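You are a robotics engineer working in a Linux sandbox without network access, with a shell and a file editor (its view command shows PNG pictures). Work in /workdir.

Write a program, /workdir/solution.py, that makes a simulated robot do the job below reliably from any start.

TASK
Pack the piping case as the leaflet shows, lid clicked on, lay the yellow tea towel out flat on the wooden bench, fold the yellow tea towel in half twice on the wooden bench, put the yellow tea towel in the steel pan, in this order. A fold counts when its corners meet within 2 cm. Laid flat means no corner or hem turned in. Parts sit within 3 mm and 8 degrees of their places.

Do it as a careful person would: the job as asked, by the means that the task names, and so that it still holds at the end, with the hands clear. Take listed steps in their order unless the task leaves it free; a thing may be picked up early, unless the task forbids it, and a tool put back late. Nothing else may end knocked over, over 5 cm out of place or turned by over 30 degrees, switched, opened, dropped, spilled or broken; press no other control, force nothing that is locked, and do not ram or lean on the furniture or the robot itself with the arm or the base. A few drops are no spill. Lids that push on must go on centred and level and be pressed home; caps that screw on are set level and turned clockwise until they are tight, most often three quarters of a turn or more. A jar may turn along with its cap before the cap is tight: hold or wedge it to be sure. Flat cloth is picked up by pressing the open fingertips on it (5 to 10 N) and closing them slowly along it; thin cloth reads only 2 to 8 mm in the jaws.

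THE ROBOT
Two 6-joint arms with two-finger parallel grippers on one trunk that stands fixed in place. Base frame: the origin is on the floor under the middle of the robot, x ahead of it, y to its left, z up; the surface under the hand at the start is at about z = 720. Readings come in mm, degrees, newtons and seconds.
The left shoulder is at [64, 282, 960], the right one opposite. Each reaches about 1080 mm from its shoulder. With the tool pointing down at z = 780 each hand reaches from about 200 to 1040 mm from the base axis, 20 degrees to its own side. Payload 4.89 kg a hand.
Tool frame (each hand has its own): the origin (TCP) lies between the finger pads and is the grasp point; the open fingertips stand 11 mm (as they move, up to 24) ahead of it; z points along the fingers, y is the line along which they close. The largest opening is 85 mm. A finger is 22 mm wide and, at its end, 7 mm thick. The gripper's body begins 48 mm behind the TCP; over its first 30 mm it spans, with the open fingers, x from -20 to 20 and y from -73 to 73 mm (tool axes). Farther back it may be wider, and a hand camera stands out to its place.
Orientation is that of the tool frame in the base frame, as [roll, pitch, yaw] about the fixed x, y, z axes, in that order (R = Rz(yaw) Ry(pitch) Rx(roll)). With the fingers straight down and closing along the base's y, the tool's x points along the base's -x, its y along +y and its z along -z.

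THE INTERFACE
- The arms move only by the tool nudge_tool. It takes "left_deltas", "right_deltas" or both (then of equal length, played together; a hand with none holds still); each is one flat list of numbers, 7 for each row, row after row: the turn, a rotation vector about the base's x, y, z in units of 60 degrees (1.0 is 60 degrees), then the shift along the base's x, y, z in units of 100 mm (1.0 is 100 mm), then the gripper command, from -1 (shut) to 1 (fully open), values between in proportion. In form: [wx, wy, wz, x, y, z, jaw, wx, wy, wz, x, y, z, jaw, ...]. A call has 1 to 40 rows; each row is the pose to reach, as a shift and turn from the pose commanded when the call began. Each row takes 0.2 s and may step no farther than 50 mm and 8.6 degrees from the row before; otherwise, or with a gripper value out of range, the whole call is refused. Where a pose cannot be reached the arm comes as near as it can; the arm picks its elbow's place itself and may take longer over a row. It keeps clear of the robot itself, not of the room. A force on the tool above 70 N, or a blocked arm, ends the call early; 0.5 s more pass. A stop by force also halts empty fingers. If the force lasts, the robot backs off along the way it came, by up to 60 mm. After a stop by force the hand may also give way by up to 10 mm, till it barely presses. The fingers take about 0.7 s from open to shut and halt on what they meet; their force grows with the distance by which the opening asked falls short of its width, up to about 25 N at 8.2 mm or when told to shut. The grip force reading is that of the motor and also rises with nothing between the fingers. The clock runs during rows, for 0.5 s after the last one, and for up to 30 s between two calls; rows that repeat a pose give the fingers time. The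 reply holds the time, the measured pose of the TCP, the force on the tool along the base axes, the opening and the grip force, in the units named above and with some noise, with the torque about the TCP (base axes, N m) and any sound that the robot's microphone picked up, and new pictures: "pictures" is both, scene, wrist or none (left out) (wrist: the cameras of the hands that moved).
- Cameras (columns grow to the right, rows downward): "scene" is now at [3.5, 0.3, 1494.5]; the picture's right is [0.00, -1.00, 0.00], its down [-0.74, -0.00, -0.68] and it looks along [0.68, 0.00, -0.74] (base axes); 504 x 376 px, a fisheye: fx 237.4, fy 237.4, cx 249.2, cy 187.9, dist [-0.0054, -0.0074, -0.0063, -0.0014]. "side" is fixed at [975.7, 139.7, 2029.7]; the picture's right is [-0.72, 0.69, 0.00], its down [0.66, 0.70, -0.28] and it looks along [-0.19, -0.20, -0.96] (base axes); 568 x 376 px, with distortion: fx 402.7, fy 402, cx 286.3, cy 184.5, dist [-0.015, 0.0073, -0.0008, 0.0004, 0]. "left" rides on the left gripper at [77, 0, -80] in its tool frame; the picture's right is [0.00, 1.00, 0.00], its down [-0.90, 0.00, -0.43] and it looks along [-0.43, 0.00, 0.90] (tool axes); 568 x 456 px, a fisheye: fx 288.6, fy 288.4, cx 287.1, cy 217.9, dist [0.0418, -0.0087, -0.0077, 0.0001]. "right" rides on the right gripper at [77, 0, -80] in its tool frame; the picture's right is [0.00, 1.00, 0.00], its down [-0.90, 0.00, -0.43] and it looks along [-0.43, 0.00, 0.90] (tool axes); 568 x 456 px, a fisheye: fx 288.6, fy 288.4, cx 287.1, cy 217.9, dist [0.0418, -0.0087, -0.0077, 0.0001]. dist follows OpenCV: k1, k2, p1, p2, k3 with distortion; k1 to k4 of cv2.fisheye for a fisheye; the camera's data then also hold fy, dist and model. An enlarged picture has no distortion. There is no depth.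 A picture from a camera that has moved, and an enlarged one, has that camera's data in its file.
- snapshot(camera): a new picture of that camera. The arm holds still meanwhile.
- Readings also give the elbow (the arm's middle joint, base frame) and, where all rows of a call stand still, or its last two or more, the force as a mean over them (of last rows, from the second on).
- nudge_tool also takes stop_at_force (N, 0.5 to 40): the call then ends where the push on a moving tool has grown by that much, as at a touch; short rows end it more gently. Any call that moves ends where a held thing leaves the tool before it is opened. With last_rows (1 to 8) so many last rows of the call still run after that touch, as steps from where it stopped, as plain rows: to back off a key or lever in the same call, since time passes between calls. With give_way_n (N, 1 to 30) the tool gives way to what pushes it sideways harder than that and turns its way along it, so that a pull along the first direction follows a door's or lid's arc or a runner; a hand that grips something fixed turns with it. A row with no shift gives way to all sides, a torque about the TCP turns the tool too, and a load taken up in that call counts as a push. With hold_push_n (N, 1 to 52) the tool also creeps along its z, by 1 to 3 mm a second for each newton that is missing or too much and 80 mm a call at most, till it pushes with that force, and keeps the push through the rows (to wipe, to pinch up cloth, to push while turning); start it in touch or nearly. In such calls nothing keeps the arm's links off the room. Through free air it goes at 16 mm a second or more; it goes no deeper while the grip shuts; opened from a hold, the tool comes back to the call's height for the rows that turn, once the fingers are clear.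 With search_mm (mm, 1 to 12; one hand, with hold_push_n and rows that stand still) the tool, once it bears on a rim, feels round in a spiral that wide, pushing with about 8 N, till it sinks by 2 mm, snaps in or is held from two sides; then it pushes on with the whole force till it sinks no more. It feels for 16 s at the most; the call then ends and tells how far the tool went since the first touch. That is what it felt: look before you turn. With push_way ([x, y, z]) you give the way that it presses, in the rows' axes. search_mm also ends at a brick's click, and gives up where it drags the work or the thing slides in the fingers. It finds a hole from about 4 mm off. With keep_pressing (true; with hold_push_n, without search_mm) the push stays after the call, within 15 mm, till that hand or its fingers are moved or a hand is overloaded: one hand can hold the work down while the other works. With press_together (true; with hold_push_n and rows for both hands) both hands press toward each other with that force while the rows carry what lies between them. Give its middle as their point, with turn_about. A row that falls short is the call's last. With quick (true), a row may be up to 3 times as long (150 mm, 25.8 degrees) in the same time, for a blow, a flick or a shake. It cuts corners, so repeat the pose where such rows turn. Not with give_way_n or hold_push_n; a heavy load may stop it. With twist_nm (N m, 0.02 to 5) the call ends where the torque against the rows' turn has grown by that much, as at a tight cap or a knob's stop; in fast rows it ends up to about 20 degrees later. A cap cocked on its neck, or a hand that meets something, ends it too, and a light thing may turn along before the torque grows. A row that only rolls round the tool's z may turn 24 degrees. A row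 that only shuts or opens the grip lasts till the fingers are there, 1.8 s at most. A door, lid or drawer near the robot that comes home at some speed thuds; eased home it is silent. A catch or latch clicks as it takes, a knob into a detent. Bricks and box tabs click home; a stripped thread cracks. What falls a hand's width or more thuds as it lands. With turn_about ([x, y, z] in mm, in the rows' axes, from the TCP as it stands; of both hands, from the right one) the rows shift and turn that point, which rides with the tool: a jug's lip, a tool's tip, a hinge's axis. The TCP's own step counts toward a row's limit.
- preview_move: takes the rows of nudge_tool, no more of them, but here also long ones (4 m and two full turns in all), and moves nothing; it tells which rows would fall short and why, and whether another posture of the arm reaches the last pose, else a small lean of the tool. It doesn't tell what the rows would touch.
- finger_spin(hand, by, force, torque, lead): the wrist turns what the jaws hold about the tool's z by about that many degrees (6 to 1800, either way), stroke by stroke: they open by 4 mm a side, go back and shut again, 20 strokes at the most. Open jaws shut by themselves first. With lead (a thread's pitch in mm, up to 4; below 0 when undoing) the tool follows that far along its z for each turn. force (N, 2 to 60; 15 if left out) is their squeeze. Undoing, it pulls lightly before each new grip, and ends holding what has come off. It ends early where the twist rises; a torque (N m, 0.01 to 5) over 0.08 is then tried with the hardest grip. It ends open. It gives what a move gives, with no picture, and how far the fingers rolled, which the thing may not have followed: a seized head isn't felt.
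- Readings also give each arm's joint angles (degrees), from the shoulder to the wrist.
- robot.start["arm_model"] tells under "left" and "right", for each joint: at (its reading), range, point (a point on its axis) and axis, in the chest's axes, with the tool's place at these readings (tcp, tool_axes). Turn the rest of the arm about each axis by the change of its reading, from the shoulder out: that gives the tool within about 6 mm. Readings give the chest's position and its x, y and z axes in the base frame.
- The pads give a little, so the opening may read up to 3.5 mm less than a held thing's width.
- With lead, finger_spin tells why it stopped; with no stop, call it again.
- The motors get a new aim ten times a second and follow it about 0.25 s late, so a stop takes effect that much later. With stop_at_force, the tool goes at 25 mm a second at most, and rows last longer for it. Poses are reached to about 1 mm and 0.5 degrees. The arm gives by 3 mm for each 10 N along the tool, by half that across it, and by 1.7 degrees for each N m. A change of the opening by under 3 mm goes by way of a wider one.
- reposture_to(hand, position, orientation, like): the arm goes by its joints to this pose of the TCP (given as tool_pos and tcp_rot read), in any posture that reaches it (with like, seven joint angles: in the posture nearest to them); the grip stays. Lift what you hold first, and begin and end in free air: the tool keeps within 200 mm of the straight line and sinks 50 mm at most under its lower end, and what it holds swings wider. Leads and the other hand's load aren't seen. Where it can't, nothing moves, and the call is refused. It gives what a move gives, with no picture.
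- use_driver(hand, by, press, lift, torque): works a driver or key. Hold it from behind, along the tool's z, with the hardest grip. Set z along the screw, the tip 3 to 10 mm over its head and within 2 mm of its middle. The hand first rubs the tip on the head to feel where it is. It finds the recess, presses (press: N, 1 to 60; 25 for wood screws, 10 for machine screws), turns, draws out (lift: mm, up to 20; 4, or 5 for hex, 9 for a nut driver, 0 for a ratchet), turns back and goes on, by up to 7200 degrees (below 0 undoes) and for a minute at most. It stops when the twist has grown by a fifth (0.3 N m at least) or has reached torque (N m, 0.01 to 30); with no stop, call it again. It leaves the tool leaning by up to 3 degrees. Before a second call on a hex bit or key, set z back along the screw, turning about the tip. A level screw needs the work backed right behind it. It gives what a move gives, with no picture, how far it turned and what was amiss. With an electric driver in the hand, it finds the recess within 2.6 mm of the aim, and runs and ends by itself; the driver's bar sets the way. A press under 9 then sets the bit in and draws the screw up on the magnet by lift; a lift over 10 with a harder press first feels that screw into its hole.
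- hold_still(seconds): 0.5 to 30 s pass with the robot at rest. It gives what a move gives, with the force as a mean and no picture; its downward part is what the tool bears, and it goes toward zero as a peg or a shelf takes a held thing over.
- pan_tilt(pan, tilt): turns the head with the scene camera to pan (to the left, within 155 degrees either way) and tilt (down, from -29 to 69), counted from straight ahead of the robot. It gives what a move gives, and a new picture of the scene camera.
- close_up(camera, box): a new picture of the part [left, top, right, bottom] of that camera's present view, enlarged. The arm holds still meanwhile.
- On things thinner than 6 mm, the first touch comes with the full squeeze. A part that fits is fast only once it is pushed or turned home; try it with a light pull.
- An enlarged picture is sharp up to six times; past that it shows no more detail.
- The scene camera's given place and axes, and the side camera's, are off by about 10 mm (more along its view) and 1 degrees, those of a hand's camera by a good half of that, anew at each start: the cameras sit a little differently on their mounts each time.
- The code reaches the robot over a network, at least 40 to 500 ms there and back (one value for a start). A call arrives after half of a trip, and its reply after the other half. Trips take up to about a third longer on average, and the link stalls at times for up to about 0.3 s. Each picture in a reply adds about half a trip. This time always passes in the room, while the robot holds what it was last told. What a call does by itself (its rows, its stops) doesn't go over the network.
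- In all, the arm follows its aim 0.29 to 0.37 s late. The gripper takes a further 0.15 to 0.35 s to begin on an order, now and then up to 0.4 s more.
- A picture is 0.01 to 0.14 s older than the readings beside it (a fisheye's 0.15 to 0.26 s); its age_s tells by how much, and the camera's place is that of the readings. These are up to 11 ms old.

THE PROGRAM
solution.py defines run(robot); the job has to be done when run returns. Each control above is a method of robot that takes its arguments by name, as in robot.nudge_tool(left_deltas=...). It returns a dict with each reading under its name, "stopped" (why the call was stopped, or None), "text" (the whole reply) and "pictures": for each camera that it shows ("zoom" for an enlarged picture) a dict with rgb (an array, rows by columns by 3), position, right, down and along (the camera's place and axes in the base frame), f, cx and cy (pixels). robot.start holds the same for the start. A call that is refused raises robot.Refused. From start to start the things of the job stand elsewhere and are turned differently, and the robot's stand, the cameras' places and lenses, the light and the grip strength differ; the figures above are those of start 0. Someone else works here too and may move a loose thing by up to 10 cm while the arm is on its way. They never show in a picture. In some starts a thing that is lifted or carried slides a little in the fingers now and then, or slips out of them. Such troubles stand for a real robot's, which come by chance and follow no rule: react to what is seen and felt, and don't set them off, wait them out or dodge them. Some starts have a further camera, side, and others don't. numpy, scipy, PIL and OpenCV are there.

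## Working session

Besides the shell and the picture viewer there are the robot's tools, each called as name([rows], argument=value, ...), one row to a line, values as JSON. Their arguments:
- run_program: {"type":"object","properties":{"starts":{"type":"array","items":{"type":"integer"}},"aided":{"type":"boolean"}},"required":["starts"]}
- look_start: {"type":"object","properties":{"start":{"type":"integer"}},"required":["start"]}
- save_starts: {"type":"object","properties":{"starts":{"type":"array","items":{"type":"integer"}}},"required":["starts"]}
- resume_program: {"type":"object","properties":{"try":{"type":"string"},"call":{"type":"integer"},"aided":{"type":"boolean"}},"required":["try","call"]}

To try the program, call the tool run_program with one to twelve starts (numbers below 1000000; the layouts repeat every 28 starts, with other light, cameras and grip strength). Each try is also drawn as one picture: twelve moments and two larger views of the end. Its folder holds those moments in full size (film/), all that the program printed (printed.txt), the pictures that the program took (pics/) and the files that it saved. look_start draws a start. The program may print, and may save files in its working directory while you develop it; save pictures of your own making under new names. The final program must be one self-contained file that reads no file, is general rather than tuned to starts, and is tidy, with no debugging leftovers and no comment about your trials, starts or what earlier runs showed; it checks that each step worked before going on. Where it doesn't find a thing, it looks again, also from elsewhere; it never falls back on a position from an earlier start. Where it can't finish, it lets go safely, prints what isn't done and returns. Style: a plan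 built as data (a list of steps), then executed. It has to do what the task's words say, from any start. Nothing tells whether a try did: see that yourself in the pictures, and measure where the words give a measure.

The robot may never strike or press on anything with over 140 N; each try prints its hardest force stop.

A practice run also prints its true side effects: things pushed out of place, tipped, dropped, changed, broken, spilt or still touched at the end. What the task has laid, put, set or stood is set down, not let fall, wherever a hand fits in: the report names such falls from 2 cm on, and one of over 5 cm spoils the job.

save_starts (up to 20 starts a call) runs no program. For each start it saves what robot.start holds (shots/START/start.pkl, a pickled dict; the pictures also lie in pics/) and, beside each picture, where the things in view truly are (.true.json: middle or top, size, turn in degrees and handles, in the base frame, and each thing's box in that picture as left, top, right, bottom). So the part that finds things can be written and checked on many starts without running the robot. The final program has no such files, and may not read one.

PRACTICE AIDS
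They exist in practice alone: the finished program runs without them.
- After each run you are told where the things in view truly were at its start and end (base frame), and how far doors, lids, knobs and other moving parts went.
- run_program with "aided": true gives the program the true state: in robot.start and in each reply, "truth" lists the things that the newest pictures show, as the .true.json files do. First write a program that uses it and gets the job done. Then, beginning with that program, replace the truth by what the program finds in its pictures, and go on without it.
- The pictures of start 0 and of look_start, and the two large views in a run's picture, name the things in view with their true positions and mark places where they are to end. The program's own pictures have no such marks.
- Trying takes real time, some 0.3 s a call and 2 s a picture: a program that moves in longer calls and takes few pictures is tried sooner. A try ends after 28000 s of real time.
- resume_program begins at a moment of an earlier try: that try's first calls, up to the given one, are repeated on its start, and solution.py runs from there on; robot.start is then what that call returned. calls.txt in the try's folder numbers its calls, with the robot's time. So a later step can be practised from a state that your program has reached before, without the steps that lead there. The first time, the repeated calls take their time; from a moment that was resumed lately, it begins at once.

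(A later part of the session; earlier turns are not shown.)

```bash
cd /workdir; cat src/j_hands.py; cat src/z_plan.py
```

```text
# ---------------------------------------------------------------- handling cloth

def pressing(force):
    return dict(hold_push_n=force, push_way=[0, 0, -1])


class ClothHands:
    """Looks at the towel, pinches it up, carries it and lays it down."""

    def __init__(self, rig, scene):
        self.rig, self.scene, self.planner = rig, scene, Planner(rig)
        self.holding, self.pinched = {}, {}

    @property
    def cloth(self):
        return self.scene.things["towel"]

    def watch(self, place=None):
        """The towel's outline. While a hand holds the towel, one picture of the given place has to do."""
        rig, views, cloth = self.rig, [], None
        place = self.cloth.middle if place is None else place
        for _ in range(1 if self.holding else 3):
            view = rig.look_at(place, 330.0 if self.holding else 440.0, [hand for hand in HANDS if hand not in self.holding], aim=12.0)
            views += [view] if view else []
            cloth = self.scene.find_towel(views) if views else None
            if cloth is None or cloth.sure.mean() > 0.995:
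                break
            place = (cloth.middle + cloth.outline[~cloth.sure].mean(0)) / 2
        if cloth is None and not self.holding:
            cloth = self.scene.find_towel(self.scene.overview())
        if cloth is None:
            raise Missed("the towel is not in sight")
        if self.scene.is_closed:
            self.scene.find_pan(views, 0.7, self.scene.things["pan"].pose.p)
            self.scene.follow_closed_case(views)
        return cloth

    def placements(self, taken, needed, wanted, turn_step, cell):
        """Frames on the bench, spread evenly, in which the `needed` rectangle is free: each with a cost that is low
        where the `wanted` one has room to spare. A rectangle is given as where it begins and ends along x, and its width."""
        def rim(begin, end, width):
            corners = np.array([[begin, -width / 2, 0], [end, -width / 2, 0], [end, width / 2, 0], [begin, width / 2, 0]])
            return np.vstack([np.linspace(a, b, 6, endpoint=False) for a, b in zip(corners, np.roll(corners, -1, 0))])

        bench, found = self.scene.bench, {}
        places = np.array([(back - BENCH[0] / 2, left, 0) for back in range(14, 470, 8) for left in range(-440, 441, 8)], float)
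        origins = bench.pose.to_base(places) * [1, 1, 0] + UP * self.scene.floor
        for yaw in bench.yaw + np.arange(0, 360, turn_step):
            axes = level_frame(np.zeros(3), yaw)
            usable = np.flatnonzero(taken.plan_distance(origins[:, None] + axes.to_base(rim(*needed))).min(1) > 4)
            spare = taken.plan_distance(origins[usable, None] + axes.to_base(rim(*wanted)))
            costs = np.clip(24 - spare.min(1), 0, 30) + 0.8 * np.clip(-spare, 0, 80).mean(1)
            for cost, k in sorted(zip(costs, usable), key=lambda entry: entry[0]):
                found.setdefault((yaw, *((places[k, :2] + [BENCH[0] / 2, cell / 2]) // cell)), (level_frame(origins[k], yaw), cost))
        return list(found.values())

    def run_in_over_edge(self, frame, width):
        """How far short of this frame hanging cloth is clear of the bench's front edge; None if that is no way to it."""
        back = self.scene.bench.pose.to_local(frame.to_base([[0, -width / 2, 0], [0, width / 2, 0]]))[:, 0] + BENCH[0] / 2
        outward = frame.r[:, 0] @ self.scene.bench.pose.r[:, 0]
        return (back.max() + 40) / outward if outward > 0.93 and back.min() < 60 else None

    # ---- pinching

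    def touch_down(self, hand, tool, opening):
        """Lowers the open fingertips till they bear; tells at which height the tool then is."""
        rig = self.rig
        rig.move({hand: [tool.shifted(UP * 18)]}, 30.0, opening, settle=1)
        rig.move({hand: [tool.shifted(UP * -8)]}, 4.0, stop_at_force=4.0)
        return rig.pose(hand).p[2]

    def nip(self, hand, tool, opening, force):
        """Presses the open fingertips on the cloth and closes them slowly; tells how thick the cloth between them is."""
        rig = self.rig
        tool = Pose(at_height(tool.p, self.touch_down(hand, tool, opening)), tool.r)
        rig.play({hand: [(tool, width) for width in (opening, *np.linspace(opening, 8, int(opening / 6)))]}, **pressing(force))
        rig.jaws([hand], 0.0, **pressing(force))
        for _ in range(3):
            if rig.squeeze(hand) < 17:
                rig.play({hand: [(rig.pose(hand).shifted(UP * 1.5), 3.5)]})
                rig.jaws([hand], 0.0)
        return rig.width(hand)

    def smooth_out(self, hand, opening, creep=np.zeros(3)):
        """Opens the fingers while they bear on the cloth, which spreads the ridge that they have made."""
        rig = self.rig
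        with contextlib.suppress(Dropped):
            rig.move({hand: [rig.pose(hand).shifted(UP * -14)]}, 3.0, stop_at_force=2.5)
            rig.play({hand: [(rig.pose(hand).shifted(creep * share), opening * share) for share in np.linspace(0, 1.2, 10).clip(0, 1)]},
                     **pressing(3.5))
        rig.jaws([hand], opening)

    def displacement(self, hand, around, radius):
        """How far the towel's outline near a point has moved since it was last watched."""
        sheet = Sheet.around(at_height(around, self.cloth.middle[2]), (2 * radius + 40,) * 2, 2.0)
        newer = Cloth.find(self.scene.without([self.rig.look(hand)], "leaflet", "case", "lid"), sheet)
        shift = newer and self.cloth.shift_to(newer, sheet.frame.p, radius)
        if shift is None:
            raise Displaced("the towel is not where it was")
        return shift

    def hover(self, hand, scheme):
        """Brings the hand over its pinch and makes sure that the towel is still there; tells the tool's pose for the pinch."""
        aim, tool = scheme.pinches[hand], scheme.lifting[hand][0]
        self.rig.travel(hand, tool.shifted(UP * HOVER), opening=aim.opening, settle=1)
        if scheme.at_corners:
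            return tool.shifted(self.displacement(hand, aim.point + heading(aim.yaw) * 20, 65.0))
        if not self.holding and np.linalg.norm(self.displacement(hand, aim.point, 230.0)) > 9:
            raise Displaced("the towel is not where it was")
        return tool

    def pinch(self, hand, aim, tool):
        """Pinches the cloth up from above; tells whether the fingers hold it."""
        rig, (least, most), harder, deeper = self.rig, aim.thickness, 0, 0
        for attempts_left in (3, 2, 1, 0):
            opening, width = aim.opening + 4 * harder, 0.0
            with contextlib.suppress(Dropped):
                width = self.nip(hand, tool.shifted(heading(aim.yaw) * -deeper), opening, aim.force + 1.4 * min(harder, 2))
                log('  PINCH',hand,3-attempts_left,width,rig.squeeze(hand),harder,aim.force)
            if width > (least if attempts_left else HELD_WIDTH) and (width < most or attempts_left < 2):
                return True
            harder, deeper = harder + (1 if width < most else -1), deeper + 4 * (width < ONE_LAYER[0])
            if rig.width(hand) > HELD_WIDTH:
                self.smooth_out(hand, opening)
            rig.jaws([hand], rig.width(hand) + 8, wait=1)
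            rig.shift(hand, UP * 25, speed=15.0)
        return False

    def gather(self, hand, aim, tool):
        """Sweeps the edges of a stack of layers against the finger that pins it, and lifts them a little;
        tells whether the fingers hold them all. If they do not, the stack is put back."""
        def pose(width, height=None):
            axes = turn(np.cross(UP, aim.anchor), -min(math.degrees(math.atan(V['step'] / (width + 7))), 12)) @ tool.r
            point = tool.advanced(finger_reach(aim.opening)).p + aim.anchor * (aim.opening - width) / 2 - axes[:, 2] * finger_reach(width)
            return Pose(at_height(point, height or point[2]), axes)

        rig, widths = self.rig, np.linspace(aim.opening, 12, int(aim.opening / 6))
        height = self.touch_down(hand, pose(aim.opening), aim.opening)
        rig.play({hand: [(pose(width, height), width) for width in (aim.opening, *widths)]}, **pressing(aim.force))
        rig.jaws([hand], 0.0, **pressing(aim.force))
        shut = rig.pose(hand)
        log('  GATHER',hand,rig.width(hand),rig.squeeze(hand))
        with contextlib.suppress(Dropped):
            rig.move({hand: [shut.shifted(UP * 20), shut.shifted(UP * 55 + aim.anchor * 12)]}, 12.0, settle=2)
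            if self.holds_all(hand, aim):
                return True
            rig.move({hand: [shut.shifted(UP * 20), shut]}, 12.0)
        rig.jaws([hand], 16.0)
        rig.move({hand: [pose(16, shut.p[2] + 2)]}, 8.0)
        rig.play({hand: [(pose(width, shut.p[2] + 2 + finger_reach(width) - finger_reach(12)), width) for width in widths[-2::-1]]})
        return False

    def holds_all(self, hand, aim):
        """Whether the bench is bare where the corner of the stack lay that the hand has just lifted."""
        view = self.rig.look(hand)
        spot = aim.point - aim.anchor * (aim.opening / 2 - 20) + heading(aim.yaw) * 18 + circle(6.0)
        bare = view.sees(spot) & (view.sample(yellow_cloth(view).astype(np.float32), view.project(spot)) < 0.5)
        log('  BARE',round(view.sees(spot).mean(),2),round(bare.mean(),2),self.rig.width(hand),np.round(spot.mean(0)).tolist())
        return self.rig.width(hand) > aim.thickness[0] and bare.sum() >= 0.7 * view.sees(spot).sum()

    def take(self, hand, scheme):
        aim = scheme.pinches[hand]
        if not (self.pinch if aim.anchor is None else self.gather)(hand, aim, self.hover(hand, scheme)):
            self.rig.rise([hand], self.scene.floor + 110)
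            raise Missed("the fingers do not get hold of the towel")
        self.holding[hand], self.pinched[hand] = scheme.flips[hand], aim.point

    def check_holds(self):
        if any(self.rig.width(hand) < HELD_WIDTH for hand in self.holding):
            raise Dropped("the towel has left the fingers")

    def smooth_corner(self, hand, onward):
        """Lets go of a corner that has come down on the free bench, and strokes it out."""
        rig = self.rig
        aim = Aim.of(rig.pose(hand), self.holding[hand])
        for creep in np.outer([1, 0.6, 0], onward * 32 + heading(aim.yaw) * 5) if aim.point[2] < self.scene.floor + 22 else ():
            ends = [rig.pose(hand).shifted(creep)]
            if self.scene.taken().plan_distance(aim.point + creep + onward * 26) > 0 and rig.arms[hand].fits(ends)[0] \
                    and rig.clearance(hand, ends, RELEASE_OPENING, ignore=Planner.IGNORED)[0] > 7:
                log('  SMOOTH',hand,round(np.linalg.norm(creep)))
                return self.smooth_out(hand, RELEASE_OPENING, creep)

    def release(self, hands, scheme=None):
        """Lets go, in the way that the scheme just followed calls for."""
        rig, lay = self.rig, scheme and scheme.lay
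        for hand in hands if lay and lay.hem_leads else ():
            self.smooth_corner(hand, lay.frame.r[:, 0])
        rig.jaws(hands, lay.opening if lay else RELEASE_OPENING, over=3, wait=1)
        self.holding = {hand: flip for hand, flip in self.holding.items() if hand not in hands}
        if lay and lay.lean:
            rig.move(scheme.leaving, 8.0)
        rig.rise(hands, max(self.scene.floor + 120, *(rig.pose(hand).p[2] + 30 for hand in hands)))

    # ---- carrying

    @property
    def span(self):
        return dist(*(self.rig.fingertips(hand) for hand in HANDS))

    def stretch(self, longest):
        """Moves the hands apart till the cloth between them is taut."""
        rig, apart = self.rig, unit(self.rig.fingertips("left") - self.rig.fingertips("right"))
        goals = {}
        for hand, side in zip(HANDS, (1, -1)):
            poses = [rig.pose(hand).shifted(apart * side * by) for by in np.linspace(0, max(longest - self.span, 10) / 2, 12)]
            usable = rig.arms[hand].fits(poses) & (rig.clearance(hand, poses, ignore=Planner.IGNORED) > 12)
            goals[hand] = [poses[int(np.argmin(np.append(usable[1:], False)))]]
        with contextlib.suppress(OutOfReach):
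            rig.move(goals, 2.5, stop_at_force=2.5)

    def replan(self, schemes, middle, taut):
        """The first of the schemes from where the hands are now, or else the best of the others that holds the cloth alike.
        Once the cloth is taut, its span tells which of them fit it: a pleat may shorten it, but it hardly stretches."""
        def misfit(scheme):
            return max(scheme.hang.span - span, 3 * (span - scheme.hang.span))

        first, measured = schemes[0], taut and len(self.holding) == 2
        span = self.span if measured else first.hang.span
        alike = [replace(scheme, pinches={}) for scheme in schemes if scheme.hang.sides == first.hang.sides]
        limit = min(map(misfit, alike)) + 1
        for slack in (2 + 2 * first.hang.loose, 28):
            fitting = [replace(scheme, hang=scheme.hang.spanning(span - slack)) if measured else scheme
                       for scheme in alike if misfit(scheme) < limit]
            scheme = misfit(first) < limit and self.planner.work_out(fitting[0], middle, self.holding)
            scheme = scheme or self.planner.choose(fitting, middle, self.holding)
            if scheme:
                return scheme
        raise Blocked("there is no way to lay the towel down")

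    def lift(self, schemes, middle, speed, spares=()):
        """Takes the towel up, over `middle`, by the best of these schemes, and tells which that is.
        The `spares` are for the case that it turns out to hang otherwise than thought."""
        rig = self.rig
        log('VARY')
        scheme = self.planner.choose(schemes, middle, self.holding)
        if scheme is None:
            raise Unreachable("the hands have no way to take the towel")
        log('SCHEME',round(scheme.cost),{h:(np.round(a.point).astype(int).tolist(),round(a.yaw)) for h,a in scheme.pinches.items()},np.round(self.scene.bench.pose.to_local(scheme.lay.frame.p)[:2]+[347,0]),round(wrap(bearing(scheme.lay.frame.r[:,0])-self.scene.bench.yaw)),'edge' if scheme.lay.over_edge else '',scheme.lay.height,round(scheme.hang.span),{h[0]:[round(tilt_of(-q.r[:,2])) for q in scheme.lifting[h]+scheme.laying[h]] for h in scheme.lifting})
        for hand in set(HANDS) - set(scheme.lifting):
            rig.park(hand)
        for hand in scheme.pinches:
            self.take(hand, scheme)
        if scheme.pinches:
            scheme = self.replan([scheme, *schemes], middle, not scheme.hang.loose)
        rig.move(scheme.lifting, speed, settle=2)
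        if scheme.hang.loose:
            self.check_holds()
            self.stretch(max(option.hang.span for option in [scheme, *spares]) + 34)
            log('  span',round(self.span),'expected',round(scheme.hang.span))
            log('PEEK','taut')
            scheme = self.replan([scheme, *schemes, *spares], np.mean([rig.fingertips(hand) for hand in HANDS], 0), True)
            rig.move(scheme.lifting, speed, settle=1)
        self.check_holds()
        return scheme

    def lay(self, scheme, speed):
        self.rig.move(scheme.laying, speed, settle=1)
        log('PEEK','laid' if len(self.holding)==2 and scheme.lay.height<40 else '')
        self.check_holds()
# ---------------------------------------------------------------- the plan

@dataclass
class Step:
    """One step of the job. If it fails, the plan goes on from the step named `again_from`, or ends if there is none."""

    name: str
    action: object
    again_from: str = None


def build_plan(rig, scene, spreader):
    packer, folder = Packer(rig, scene, spreader.uncover), Folder(spreader.hands)
    lay_flat = "lay the towel out flat"
    return [
        Step("find the things of the job", scene.survey),
        *(Step(f"put the {colour} tip on its peg", functools.partial(packer.pack_tip, colour)) for colour in COLOURS),
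        Step("click the lid on", Closer(rig, scene).close),
        Step(lay_flat, spreader.lay_flat),
        Step("fold the towel in half", folder.fold_once, again_from=lay_flat),
        Step("fold the towel in half again", folder.fold_twice, again_from=lay_flat),
        Step("put the towel in the pan", folder.put_in_pan, again_from=lay_flat),
    ]


def execute(plan, let_go, restarts=4):
    """Runs the steps in their order; returns those that are not done."""
    names, index = [step.name for step in plan], 0
    while index < len(plan):
        step = plan[index]
        log('=====',step.name)
        try:
            step.action()
            index += 1
        except Failed as trouble:
            print(f"Could not {step.name}: {trouble}.")
            log('FAILED',repr(trouble))
            with contextlib.suppress(Failed):
                let_go()
            if step.again_from is None or restarts == 0:
                break
            index, restarts = names.index(step.again_from), restarts - 1
    return names[index:]


def run(robot):
    rig = Rig(robot)
    scene = Scene(rig)
    spreader = Spreader(ClothHands(rig, scene))
    left_undone = execute(build_plan(rig, scene, spreader), spreader.let_go)
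    for hand in HANDS * 2:
        with contextlib.suppress(Failed):
            rig.park(hand)
    print("Not done: " + "; ".join(left_undone) + "." if left_undone else "The job is done.")
```

```bash
cd /workdir; cat dev/folds.py; python dev/folds.py 030
```

```text
"""python dev/folds.py RUN : signed corner offsets after the folds (along = toward the hinge), top to bottom"""
import sys,re,glob,numpy as np
np.set_printoptions(suppress=True,linewidth=200)
for f in sorted(glob.glob(f'/workdir/runs/{sys.argv[1]}_start*/log.txt')):
    L=open(f).read().split('\n'); stage=''; s=f.split('start')[1].split('/')[0]; pin=[]; vary=''
    for i,l in enumerate(L):
        if l.startswith('====='): stage=l; pin=[]
        if l.startswith('VARY'): vary=l[5:]
        if l.startswith('SCHEME'): sch=l
        if l.startswith('  PINCH'): pin.append(l.split()[1][0]+l.split()[3])
        m=re.match(r'#(\d+)',l)
        if m: n=m[1]
        if l.startswith('TRUTH laid'): tips=np.array(eval(L[i+1].split('tips')[1]),float); C0=np.array(eval(re.search(r'corners (\[\[.*?\]\])',l)[1]),float)
        if l.startswith('TRUTH watch'): C=np.array(eval(re.search(r'corners (\[\[.*?\]\])',l)[1]),float)
        if l.startswith('FOLD?'):
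            a=tips[0]-tips[1]; a[2]=0; a/=np.linalg.norm(a); x=np.array([a[1],-a[0],0]); x*=np.sign(x@(tips.mean(0)-C.mean(0)))
            e=re.search(r'\} (\[.*?\]) (\S+) (edge)?',sch); tl=re.search(r'\{(.l.*)',sch.split(e[0])[1])
            head=f"{s} #{n} {e[2]:>4}{'E' if e[3] else ' '} {' '.join(pin)} {vary} "+re.sub(r'[ .]+',' ',l.split(']')[0][5:])+']'
            if 'again' in stage:
                o=np.argsort(-C[:,2]); y=a*np.sign(a@(tips.mean(0)-C.mean(0)))
                print('F2',head,'ord',''.join(map(str,o)),'along',np.round((C[o]-C[o[-1]])@x).astype(int),'in',np.round((C[o]-C[o[-1]])@y).astype(int),'gap',round(max(np.linalg.norm(p-q) for p in C for q in C)),'held',np.round((C0[o]-C0[o[-1]])@x).astype(int))
            else:
                out=[]
                for p,q in((0,1),(3,2)):
                    t,b=(p,q) if C[p,2]>C[q,2] else (q,p); out.append((round((C[t]-C[b])@x),round((C[t]-C[b])@a)))
                print('F1',head,out)
F1 139 #338   90  l2.3 r2.5 b4 h55  [209 210 314 330 ] [(6, 9), (-20, 11)]
F2 139 #370    0E r2.2 r3.9 l2.0 b4 h35  [160 170 195 215 ] ord 1023 along [-50 -50 -49   0] in [-14 -26 -15   0] gap 56 held [-51 -49 -49   0]
F1 139 #393  148   b14 h55  [174 185 190 200 ] [(-24, 5), (30, 87)]
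F1 140 #178 -180  r2.4 l2.5 b14 h55  [209 213 313 318 ] [(-1, -4), (0, 0)]
F2 140 #199    0E r4.1 l5.3 b4 h35  [166 166 211 212 ] ord 3120 along [ 5 -1 -4  0] in [-4 -2  0  0] gap 10 held [ 6 -1 -4  0]
F1 140 #222  145   b4 h55  [162 164 209 210 ] [(4, 21), (9, -1)]
F1 140 #243  -29   b14 h35  [157 165 210 214 ] [(16, 14), (-8, 5)]
F1 140 #251  -29   b14 h35  [158 164 210 214 ] [(16, 14), (-8, 5)]
F1 140 #259  -29   b4 h55  [158 165 209 213 ] [(16, 14), (-8, 5)]
F1 144 #305  180  r2.4 l2.4 b14 h35  [210 211 316 317 ] [(1, -3), (2, 5)]
F1 144 #478  180  r2.4 l2.4 b14 h55  [209 210 318 319 ] [(-2, -5), (-1, 2)]
F1 147 #378  180  r2.5 l2.4 b4 h55  [207 213 316 319 ] [(-6, -1), (-4, -1)]
F2 147 #402    0E l6.2 r4.1 b14 h35  [162 164 209 210 ] ord 2301 along [-2 -7  0  0] in [3 7 8 0] gap 11 held [-3 -7  1  0]
F1 147 #425    9   b4 h55  [ 99 183 244 247 ] [(158, 88), (-9, -14)]
F1 153 #258 -165  r2.6 l2.4 b4 h55  [210 214 319 319 ] [(2, 0), (-3, 2)]
F2 153 #289    0E l3.9 r6.0 b4 h55  [162 167 209 217 ] ord 0123 along [ -5 -12   2   0] in [ 8  8 -1  0] gap 17 held [ -5 -12   2   0]
F1 153 #312   56   b4 h35  [164 166 185 221 ] [(3, 3), (8, -10)]
F1 153 #333   63   b4 h55  [161 165 187 218 ] [(7, 18), (6, 1)]
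F1 153 #355   63   b4 h55  [161 163 179 215 ] [(-9, -6), (-4, -8)]
F1 153 #571 -165  r2.5 l2.4 b14 h35  [206 224 319 349 ] [(0, -29), (-32, 33)]
F2 153 #594    0E l3.3 r2.4 b4 h35  [211 222 244 348 ] ord 0312 along [ 57  74 -15   0] in [306 313  34   0] gap 324 held [ 58  75 -14   0]
F1 154 #244 -180  l2.4 r2.4 b4 h55  [207 210 317 320 ] [(18, -24), (-4, 3)]
F2 154 #268    0E r3.1 l5.8 b14 h55  [162 173 203 213 ] ord 3120 along [  3   0 -12   0] in [1 0 5 0] gap 17 held [  5   0 -12   0]
F1 154 #291  172   b14 h55  [161 163 202 209 ] [(-2, 3), (-16, 9)]
F1 154 #313  167   b4 h35  [162 165 185 212 ] [(0, 1), (2, -15)]
F1 154 #536 -180  l2.4 r3.3 b4 h35  [198 211 304 319 ] [(-32, -1), (-4, 3)]
F2 154 #574    0E r2.1 r3.7 l2.5 b4 h55  [152 184 208 230 ] ord 0213 along [ -5  11 -24   0] in [ 5  9 44  0] gap 50 held [ -3  11 -24   0]
F1 165 #372 -180  l2.4 r2.5 b4 h35  [208 210 317 321 ] [(-4, -1), (-2, -1)]
F2 165 #397    0E r5.2 l4.5 b4 h35  [162 167 208 209 ] ord 2301 along [-1 -9 -7  0] in [0 5 4 0] gap 11 held [-1 -9 -7  0]
F1 165 #422  161   b4 h35  [165 166 186 213 ] [(-20, -14), (-8, 4)]
F1 165 #445  161   b4 h35  [164 164 202 214 ] [(-22, 14), (-9, 4)]
F1 165 #467  163   b4 h55  [163 171 187 214 ] [(14, -14), (14, -1)]
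```

```bash
cd /workdir; for s in 138 139 140 142 144 147 149 153 154 158 161 165; do echo "== $s"; grep -E '^(=====|FAILED|TROUBLE|FLAT\?|TIMEUP|GVARY|  GATHER|  BARE|PUTBACK|PANMOVED|PAN\?|FOLD\?|MISSED)' runs/030_start$s/log.txt | grep -v 'tip on its' | cut -c1-150 | head -60; done 2>&1 | head -330
```

```text
== 138
===== find the things of the job
===== click the lid on
===== lay the towel out flat
FLAT? [179. 175. 228. 204.] needs [239. 144. 190. 115.] blunt 39 wavy 39 area 0.28 room 42 1.0
FLAT? [367. 307. 428. 302.] needs [ 51.  12. -10.  17.] blunt 13 wavy 17 area 0.923 room 5 1.0
TROUBLE Blocked('the left hand has no clear way')
FLAT? [370. 303. 426. 303.] needs [48. 16. -8. 16.] blunt 15 wavy 16 area 0.923 room -3 1.0
TROUBLE Blocked('the left hand has no clear way')
FLAT? [368. 307. 427. 302.] needs [50. 12. -9. 17.] blunt 12 wavy 18 area 0.924 room -2 1.0
TROUBLE Blocked('the left hand has no clear way')
FLAT? [369. 305. 426. 302.] needs [49. 14. -8. 17.] blunt 13 wavy 17 area 0.924 room -2 1.0
TROUBLE OutOfReach('a pose was out of reach')
FLAT? [393. 122. 338. 166.] needs [ 25. 197.  80. 153.] blunt 105 wavy 105 area 0.282 room -50 1.0
FLAT? [204. 138. 193.  41.] needs [214. 181. 225. 278.] blunt 27 wavy 27 area 0.129 room 9 0.803
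TIMEUP
== 139
===== find the things of the job
MISSED Blocked('there is no way to the purple peg')
===== click the lid on
===== lay the towel out flat
FLAT? [257. 194. 195. 163.] needs [161. 125. 223. 156.] blunt 47 wavy 47 area 0.284 room 94 1.0
FLAT? [397.  93. 401. 301.] needs [ 21. 226.  17.  18.] blunt 11 wavy 22 area 0.58 room 37 1.0
FLAT? [381. 288. 413. 301.] needs [37. 31.  5. 18.] blunt 11 wavy 13 area 0.914 room 22 1.0
FLAT? [411. 314. 414. 314.] needs [7. 5. 4. 5.] blunt 10 wavy 10 area 1.015 room 38 1.0
===== fold the towel in half
FOLD? [209. 210. 314. 330.] [ 7.7 17.4 -1.9  4.7]
===== fold the towel in half again
FOLD? [160. 170. 195. 215.] [9.7 7.1 8.2 6.3]
===== put the towel in the pan
GVARY o84 f12 s7
  GATHER right 6.2 19.1
  BARE 1.0 1.0 6.3 [344.0, -513.0, 722.0]
PANMOVED? True [ 2. -8.  0.]
FOLD? [174. 185. 190. 200.] [39.5  5.   5.   6.5]
FAILED Missed("the towel's corners do not meet")
===== lay the towel out flat
FLAT? [398. 283. 410. 297.] needs [20. 36.  8. 22.] blunt 17 wavy 18 area 0.909 room 25 1.0
TROUBLE Blocked('the left hand has no clear way')
FLAT? [399. 280. 409. 298.] needs [19. 39.  9. 21.] blunt 16 wavy 16 area 0.91 room 26 1.0
TROUBLE Blocked('the left hand has no clear way')
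FLAT? [399. 278. 410. 298.] needs [19. 41.  8. 21.] blunt 17 wavy 17 area 0.909 room 26 1.0
TROUBLE Blocked('the left hand has no clear way')
FLAT? [400. 279. 408. 298.] needs [18. 40. 10. 21.] blunt 19 wavy 19 area 0.908 room 25 1.0
TROUBLE Blocked('the left hand has no clear way')
FLAT? [399. 280. 410. 297.] needs [19. 39.  8. 22.] blunt 18 wavy 18 area 0.909 room 26 1.0
TROUBLE Blocked('the left hand has no clear way')
FLAT? [399. 282. 408. 296.] needs [19. 37. 10. 23.] blunt 17 wavy 17 area 0.909 room 26 1.0
TROUBLE Blocked('the left hand has no clear way')
FLAT? [400. 284. 410. 296.] needs [18. 35.  8. 23.] blunt 17 wavy 19 area 0.91 room 26 1.0
TROUBLE Blocked('the left hand has no clear way')
FLAT? [399. 280. 408. 297.] needs [19. 39. 10. 22.] blunt 17 wavy 18 area 0.908 room 26 1.0
TROUBLE Blocked('the left hand has no clear way')
FLAT? [399. 278. 409. 298.] needs [19. 41.  9. 21.] blunt 17 wavy 17 area 0.909 room 26 1.0
TROUBLE Blocked('the left hand has no clear way')
FLAT? [398. 282. 411. 298.] needs [20. 37.  7. 21.] blunt 16 wavy 16 area 0.911 room 26 1.0
TROUBLE OutOfReach('a pose was out of reach')
FLAT? [399. 281. 411. 297.] needs [19. 38.  7. 22.] blunt 17 wavy 17 area 0.91 room 25 1.0
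TROUBLE Blocked('the left hand has no clear way')
FAILED Failed('the towel does not lie flat')
== 140
===== find the things of the job
===== click the lid on
===== lay the towel out flat
FLAT? [199. 161. 251. 205.] needs [219. 158. 167. 114.] blunt 43 wavy 43 area 0.3 room 57 1.0
FLAT? [409. 312. 418. 307.] needs [ 9.  7.  0. 12.] blunt 5 wavy 11 area 1.008 room 20 1.0
===== fold the towel in half
FOLD? [209. 213. 313. 318.] [-1.5  9.6  5.   3.7]
===== fold the towel in half again
FOLD? [166. 166. 211. 212.] [9.7 3.9 4.2 5.8]
===== put the towel in the pan
GVARY o84 f12 s7
  GATHER right 15.7 39.0
  BARE 1.0 1.0 15.3 [508.0, -181.0, 722.0]
PUTBACK
FOLD? [162. 164. 209. 210.] [ 5.5 13.9  6.3  4.7]
GVARY o48 f12 s5
  GATHER right 3.4 38.6
  BARE 1.0 0.54 3.4 [517.0, -237.0, 722.0]
FOLD? [157. 165. 210. 214.] [5.1 8.9 6.3 6.5]
GVARY o48 f12 s5
FOLD? [158. 164. 210. 214.] [5.1 8.5 6.5 4.5]
GVARY o48 f7 s7
FOLD? [158. 165. 209. 213.] [5.  8.7 5.1 4.8]
FAILED Missed('the fingers do not get hold of all layers')
===== lay the towel out flat
TROUBLE Missed('the hands do not find the ends of a hem')
TROUBLE Dropped('stopped in row 15 (left hand): the held thing left the tool; the commanded pose is now the measured one')
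TROUBLE Dropped('stopped in row 17 (left hand): the held thing left the tool; the commanded pose is now the measured one')
TIMEUP
== 142
===== find the things of the job
===== click the lid on
MISSED Displaced('the lid is not where it was')
MISSED Missed('the lid has not clicked home')
MISSED Missed('the lid has not clicked home')
MISSED Dropped('stopped in row 3 (left hand): the held thing left the tool; the commanded pose is now the measured one')
MISSED Missed('the lid has not clicked home')
FAILED Blocked('the left hand has no clear way')
===== lay the towel out flat
FLAT? [251. 161. 213. 217.] needs [167. 158. 205. 102.] blunt 68 wavy 68 area 0.286 room 13 1.0
FLAT? [430. 315. 256. 341.] needs [-12.   4. 162. -22.] blunt 18 wavy 20 area 0.796 room -30 0.936
FLAT? [408. 324. 409. 296.] needs [10. -5.  9. 23.] blunt 13 wavy 13 area 0.994 room -4 0.701
FLAT? [302. 292. 313. 290.] needs [116.  27. 105.  29.] blunt 5 wavy 6 area 0.703 room -12 0.889
FLAT? [413. 317. 399. 314.] needs [ 5.  2. 19.  5.] blunt 5 wavy 5 area 1.006 room -3 0.88
TROUBLE Missed('the towel is not in sight')
TROUBLE Missed('the towel is not in sight')
TROUBLE Missed('the towel is not in sight')
TROUBLE Missed('the towel is not in sight')
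TROUBLE Missed('the towel is not in sight')
TROUBLE Missed('the towel is not in sight')
TROUBLE Missed('the towel is not in sight')
FAILED Failed('the towel does not lie flat')
== 144
===== find the things of the job
===== click the lid on
===== lay the towel out flat
FLAT? [213. 131. 243. 237.] needs [205. 188. 175.  82.] blunt 51 wavy 51 area 0.278 room 18 1.0
FLAT? [401. 317. 383. 294.] needs [17.  2. 35. 25.] blunt 9 wavy 14 area 0.94 room 18 1.0
FLAT? [389. 295. 408. 303.] needs [29. 24. 10. 16.] blunt 27 wavy 27 area 0.928 room 8 0.901
FLAT? [427. 267. 406. 284.] needs [-9. 52. 12. 35.] blunt 46 wavy 46 area 0.878 room 10 0.856
FLAT? [408. 310. 414. 321.] needs [10.  9.  4. -2.] blunt 8 wavy 8 area 1.014 room 14 1.0
===== fold the towel in half
FOLD? [210. 211. 316. 317.] [-1.8  7.2  5.6  3. ]
===== fold the towel in half again
FAILED OutOfReach('a pose was out of reach')
===== lay the towel out flat
FLAT? [318. 201. 318. 188.] needs [100. 118. 100. 131.] blunt 10 wavy 10 area 0.483 room 14 1.0
FLAT? [422. 319. 387. 315.] needs [-4. -0. 31.  4.] blunt 7 wavy 7 area 1.001 room 6 1.0
FLAT? [414. 318. 412. 320.] needs [ 4.  1.  6. -1.] blunt 7 wavy 7 area 1.033 room 18 0.999
===== fold the towel in half
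FOLD? [209. 210. 318. 319.] [-1.6  3.5  3.8  5.5]
===== fold the towel in half again
FAILED OutOfReach('a pose was out of reach')
===== lay the towel out flat
FLAT? [324. 194. 318. 200.] needs [ 94. 125. 100. 119.] blunt 8 wavy 8 area 0.496 room 12 1.0
FLAT? [420. 319. 389. 317.] needs [-2.  0. 29.  2.] blunt 9 wavy 9 area 1.002 room 6 1.0
TIMEUP
== 147
===== find the things of the job
MISSED Missed('the orange tip is not where it was')
===== click the lid on
===== lay the towel out flat
FLAT? [219. 202. 180. 155.] needs [199. 117. 238. 164.] blunt 24 wavy 24 area 0.255 room 5 1.0
TROUBLE Unreachable('the hands have no way to take the towel')
FLAT? [268. 147. 339. 188.] needs [150. 172.  79. 131.] blunt 46 wavy 46 area 0.318 room -19 1.0
TROUBLE Unreachable('the hands have no way to take the towel')
FLAT? [368. 204. 348. 170.] needs [ 50. 115.  70. 149.] blunt 102 wavy 102 area 0.413 room -18 1.0
FLAT? [422. 292. 394. 327.] needs [-4. 27. 24. -8.] blunt 12 wavy 12 area 0.984 room 21 1.0
FLAT? [424. 316. 412. 315.] needs [-6.  3.  6.  4.] blunt 7 wavy 7 area 1.033 room 5 1.0
===== fold the towel in half
FOLD? [207. 213. 316. 319.] [ 3.3  2.7  4.8 -1.3]
===== fold the towel in half again
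FOLD? [162. 164. 209. 210.] [4.6 4.7 3.1 6.3]
===== put the towel in the pan
GVARY o48 f12 s7
  GATHER right 6.5 22.4
  BARE 1.0 0.75 3.3 [461.0, -103.0, 722.0]
PANMOVED? True [  4. -13.   0.]
FOLD? [ 99. 183. 244. 247.] [28.3 12.   6.6  7.4]
FAILED Missed("the towel's corners do not meet")
===== lay the towel out flat
TROUBLE Missed('the towel is not in sight')
TROUBLE Unreachable('the hands have no way to take the towel')
TIMEUP
== 149
===== find the things of the job
MISSED Blocked('stopped in row 4 (left hand): the force on the tool passed its limit at 70 N (the readings are from after the stop); the commanded pos
MISSED Blocked('the left hand has no clear way')
MISSED Blocked('the left hand has no clear way')
MISSED Missed('the purple tip is not where it was')
MISSED Missed('the purple tip is not where it was')
MISSED Missed('the purple tip is not where it was')
MISSED Missed('the purple tip is not where it was')
MISSED Missed('the purple tip is not where it was')
MISSED Missed('the purple tip is not where it was')
MISSED Missed('the purple tip is not where it was')
MISSED Missed('the purple tip is not where it was')
MISSED Missed('the purple tip is not where it was')
MISSED Missed('the purple tip is not where it was')
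FAILED Failed('the purple tip is not on its peg')
===== lay the towel out flat
FLAT? [216. 185. 247. 209.] needs [202. 134. 171. 110.] blunt 62 wavy 62 area 0.302 room -32 1.0
TROUBLE Blocked('stopped in row 11 (left hand): the force on the tool passed its limit at 70 N (the readings are from after the stop); the commanded p
FLAT? [125. 248. 319. 189.] needs [293.  71.  99. 130.] blunt 28 wavy 28 area 0.311 room 32 1.0
TROUBLE Blocked('stopped in row 11 (left hand): the force on the tool passed its limit at 70 N (the readings are from after the stop); the commanded p
FLAT? [261. 266. 237. 122.] needs [157.  53. 181. 197.] blunt 30 wavy 30 area 0.316 room 29 1.0
TROUBLE Blocked('stopped in row 11 (left hand): the force on the tool passed its limit at 70 N (the readings are from after the stop); the commanded p
FLAT? [267. 260. 223. 172.] needs [151.  59. 195. 147.] blunt 46 wavy 46 area 0.364 room 15 1.0
TROUBLE Blocked('stopped in row 11 (left hand): the force on the tool passed its limit at 70 N (the readings are from after the stop); the commanded p
FLAT? [332. 118. 257. 199.] needs [ 86. 201. 161. 120.] blunt 34 wavy 34 area 0.328 room 43 1.0
TROUBLE Missed('the fingers do not get hold of the towel')
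FLAT? [294. 126. 232. 204.] needs [124. 193. 186. 115.] blunt 32 wavy 32 area 0.316 room 44 1.0
TROUBLE Blocked('stopped in row 11 (left hand): the force on the tool passed its limit at 70 N (the readings are from after the stop); the commanded p
TIMEUP
== 153
===== find the things of the job
===== click the lid on
===== lay the towel out flat
FLAT? [169. 161. 235. 208.] needs [249. 158. 183. 111.] blunt 43 wavy 43 area 0.264 room 45 1.0
FLAT? [571. 348. 419.  57.] needs [-153.  -29.   -1.  262.] blunt 64 wavy 99 area 0.723 room -43 1.0
FLAT? [411. 313. 425. 318.] needs [ 7.  6. -7.  1.] blunt 8 wavy 8 area 1.033 room -10 1.0
FLAT? [423. 315. 419. 314.] needs [-5.  4. -1.  5.] blunt 8 wavy 8 area 1.038 room 17 1.0
===== fold the towel in half
FOLD? [210. 214. 319. 319.] [3.9 8.9 6.7 3.7]
===== fold the towel in half again
FOLD? [162. 167. 209. 217.] [ 3.5  3.8  3.6 10.8]
===== put the towel in the pan
GVARY o84 f7 s5
  GATHER right 14.0 36.7
  BARE 1.0 1.0 13.2 [503.0, -4.0, 722.0]
PUTBACK
FOLD? [164. 166. 185. 221.] [ 5.   5.2 14.  -1.3]
GVARY o64 f7 s5
  GATHER right 14.3 36.6
  BARE 1.0 1.0 11.5 [502.0, -5.0, 722.0]
PUTBACK
FOLD? [161. 165. 187. 218.] [ 5.4  4.9 10.9  3.5]
GVARY o64 f12 s7
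  GATHER right 9.9 31.7
  BARE 1.0 1.0 9.5 [499.0, -6.0, 722.0]
PANMOVED? True [ 22. -34.   0.]
FOLD? [161. 163. 179. 215.] [-1.  13.   2.8  4.9]
PAN? [[-101.0, 100.0], [-78.0, -114.0], [75.0, -63.0], [61.0, 115.0]]
FAILED Missed('once more, for practice')
===== lay the towel out flat
TROUBLE Unreachable('the hands have no way to take the towel')
TROUBLE Dropped('stopped in row 17 (left hand): the held thing left the tool; the commanded pose is now the measured one')
FLAT? [364. 314. 399. 247.] needs [54.  5. 19. 72.] blunt 60 wavy 60 area 0.822 room 17 1.0
FLAT? [407. 320. 408. 318.] needs [11. -1. 10.  1.] blunt 8 wavy 9 area 1.018 room 5 1.0
===== fold the towel in half
FOLD? [206. 224. 319. 349.] [-1.8 33.3  8.4 -3.1]
===== fold the towel in half again
FOLD? [211. 222. 244. 348.] [29.   9.1  8.4 71.1]
FAILED Missed("the towel's corners do not meet")
===== lay the towel out flat
TIMEUP
== 154
===== find the things of the job
===== click the lid on
===== lay the towel out flat
FLAT? [236. 172. 228. 232.] needs [182. 147. 190.  87.] blunt 29 wavy 29 area 0.339 room -10 1.0
FLAT? [416. 311. 401. 316.] needs [ 2.  8. 17.  3.] blunt 7 wavy 8 area 1.005 room 5 1.0
FLAT? [417. 320. 414. 312.] needs [ 1. -1.  4.  7.] blunt 7 wavy 7 area 1.028 room 10 1.0
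===== fold the towel in half
FOLD? [207. 210. 317. 320.] [2.3 3.6 5.5 3.8]
===== fold the towel in half again
FOLD? [162. 173. 203. 213.] [9.7 3.  4.8 3.2]
===== put the towel in the pan
GVARY o64 f7 s5
  GATHER right 11.3 20.7
  BARE 1.0 1.0 9.6 [548.0, -110.0, 722.0]
PUTBACK
FOLD? [161. 163. 202. 209.] [4.7 5.1 7.4 3.2]
GVARY o84 f12 s5
  GATHER right 10.7 20.2
  BARE 1.0 1.0 10.0 [553.0, -97.0, 722.0]
PANMOVED? True [  4. -45.   0.]
FOLD? [162. 165. 185. 212.] [ 5.6 15.8 -1.4  5. ]
PAN? [[-89.0, 84.0], [-100.0, -128.0], [64.0, -111.0], [73.0, 75.0]]
FAILED Missed('once more, for practice')
===== lay the towel out flat
FLAT? [376. 273. 412. 281.] needs [42. 46.  6. 38.] blunt 12 wavy 17 area 0.872 room 6 1.0
FLAT? [413. 317. 417. 311.] needs [5. 2. 1. 8.] blunt 7 wavy 7 area 1.021 room 17 0.994
===== fold the towel in half
FOLD? [198. 211. 304. 319.] [ 8.2  6.7  6.8 -1.2]
===== fold the towel in half again
FOLD? [152. 184. 208. 230.] [27.9  2.1 12.9  8.1]
FAILED Missed("the towel's corners do not meet")
===== lay the towel out flat
TROUBLE Dropped('stopped in row 27 (left hand): the held thing left the tool; the commanded pose is now the measured one')
TIMEUP
== 158
===== find the things of the job
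===== click the lid on
===== lay the towel out flat
FLAT? [203. 142. 194. 229.] needs [215. 177. 224.  90.] blunt 25 wavy 25 area 0.273 room -14 1.0
TROUBLE Dropped('stopped in row 22 (right hand): the held thing left the tool; the commanded pose is now the measured one')
FLAT? [189. 112. 202. 179.] needs [229. 207. 216. 140.] blunt 53 wavy 53 area 0.192 room 42 1.0
FLAT? [241. 497. 525.  22.] needs [ 177. -178. -107.  297.] blunt 147 wavy 147 area 0.401 room -56 1.0
FLAT? [370. 322. 413. 270.] needs [48. -3.  5. 49.] blunt 26 wavy 26 area 0.893 room 10 1.0
FLAT? [413. 286. 422. 308.] needs [ 5. 33. -4. 11.] blunt 9 wavy 9 area 0.972 room 20 1.0
FLAT? [425. 298. 420. 300.] needs [-7. 21. -2. 19.] blunt 8 wavy 8 area 0.991 room 22 1.0
FLAT? [419. 295. 425. 316.] needs [-1. 24. -7.  3.] blunt 12 wavy 12 area 1.01 room 20 1.0
FLAT? [419. 291. 422. 279.] needs [-1. 28. -4. 40.] blunt 8 wavy 18 area 0.945 room 28 1.0
FLAT? [420. 290. 424. 320.] needs [-2. 29. -6. -1.] blunt 7 wavy 7 area 1.008 room 14 1.0
FLAT? [425. 296. 419. 279.] needs [-7. 23. -1. 40.] blunt 10 wavy 11 area 0.953 room 20 1.0
FLAT? [417. 289. 427. 314.] needs [ 1. 30. -9.  5.] blunt 8 wavy 8 area 0.996 room 17 1.0
FLAT? [425. 294. 419. 292.] needs [-7. 25. -1. 27.] blunt 10 wavy 10 area 0.97 room 21 1.0
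FAILED Failed('the towel does not lie flat')
== 161
===== find the things of the job
===== click the lid on
MISSED Blocked('no hand can take the lid to the case')
MISSED Blocked('no hand can take the lid to the case')
MISSED Blocked('no hand can take the lid to the case')
MISSED Blocked('no hand can take the lid to the case')
MISSED Blocked('no hand can take the lid to the case')
FAILED Failed('the lid is not on the case')
===== lay the towel out flat
FLAT? [197. 125. 215. 210.] needs [221. 194. 203. 109.] blunt 38 wavy 38 area 0.25 room 78 1.0
TROUBLE Dropped('the towel has left the fingers')
FLAT? [308. 179. 399. 237.] needs [110. 140.  19.  82.] blunt 43 wavy 43 area 0.458 room -56 0.914
FLAT? [413. 321. 388. 274.] needs [ 5. -2. 30. 45.] blunt 9 wavy 13 area 0.924 room -4 1.0
FLAT? [411. 321. 404. 290.] needs [ 7. -2. 14. 29.] blunt 29 wavy 29 area 0.964 room 4 0.987
FLAT? [415. 316. 399. 305.] needs [ 3.  3. 19. 14.] blunt 23 wavy 23 area 0.984 room 4 0.984
FLAT? [387. 315. 416. 314.] needs [31.  4.  2.  5.] blunt 9 wavy 9 area 0.985 room -22 1.0
FLAT? [405. 316. 407. 314.] needs [13.  3. 11.  5.] blunt 6 wavy 6 area 1.005 room -11 0.979
FLAT? [409. 317. 398. 307.] needs [ 9.  2. 20. 12.] blunt 7 wavy 14 area 0.989 room 5 1.0
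FLAT? [412. 318. 402. 314.] needs [ 6.  1. 16.  5.] blunt 5 wavy 6 area 1.009 room -11 1.0
FLAT? [408. 314. 409. 305.] needs [10.  5.  9. 14.] blunt 5 wavy 5 area 0.996 room 7 1.0
FLAT? [375. 317. 389. 316.] needs [43.  2. 29.  3.] blunt 5 wavy 5 area 0.948 room -19 1.0
FLAT? [140. 224. 466. 284.] needs [278.  95. -48.  35.] blunt 50 wavy 50 area 0.383 room 13 1.0
TROUBLE Unreachable('the hands have no way to take the towel')
FAILED Failed('the towel does not lie flat')
== 165
===== find the things of the job
===== click the lid on
===== lay the towel out flat
FLAT? [189. 154. 235. 211.] needs [229. 165. 183. 108.] blunt 29 wavy 29 area 0.279 room 41 1.0
FLAT? [421. 325. 375. 284.] needs [-3. -6. 43. 35.] blunt 14 wavy 16 area 0.94 room 10 0.948
FLAT? [418. 306. 398. 318.] needs [ 0. 13. 20.  1.] blunt 20 wavy 20 area 0.995 room 13 0.938
FLAT? [401. 314. 408. 318.] needs [17.  5. 10.  1.] blunt 14 wavy 14 area 1.002 room 6 1.0
FLAT? [418. 319. 415. 311.] needs [-0. -0.  3.  8.] blunt 8 wavy 8 area 1.031 room 21 1.0
FLAT? [409. 315. 410. 320.] needs [ 9.  4.  8. -1.] blunt 5 wavy 5 area 1.024 room 15 0.917
===== fold the towel in half
FOLD? [208. 210. 317. 321.] [-1.4  5.5  5.7  2.8]
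===== fold the towel in half again
FOLD? [162. 167. 208. 209.] [8.3 3.4 3.9 5.2]
===== put the towel in the pan
```

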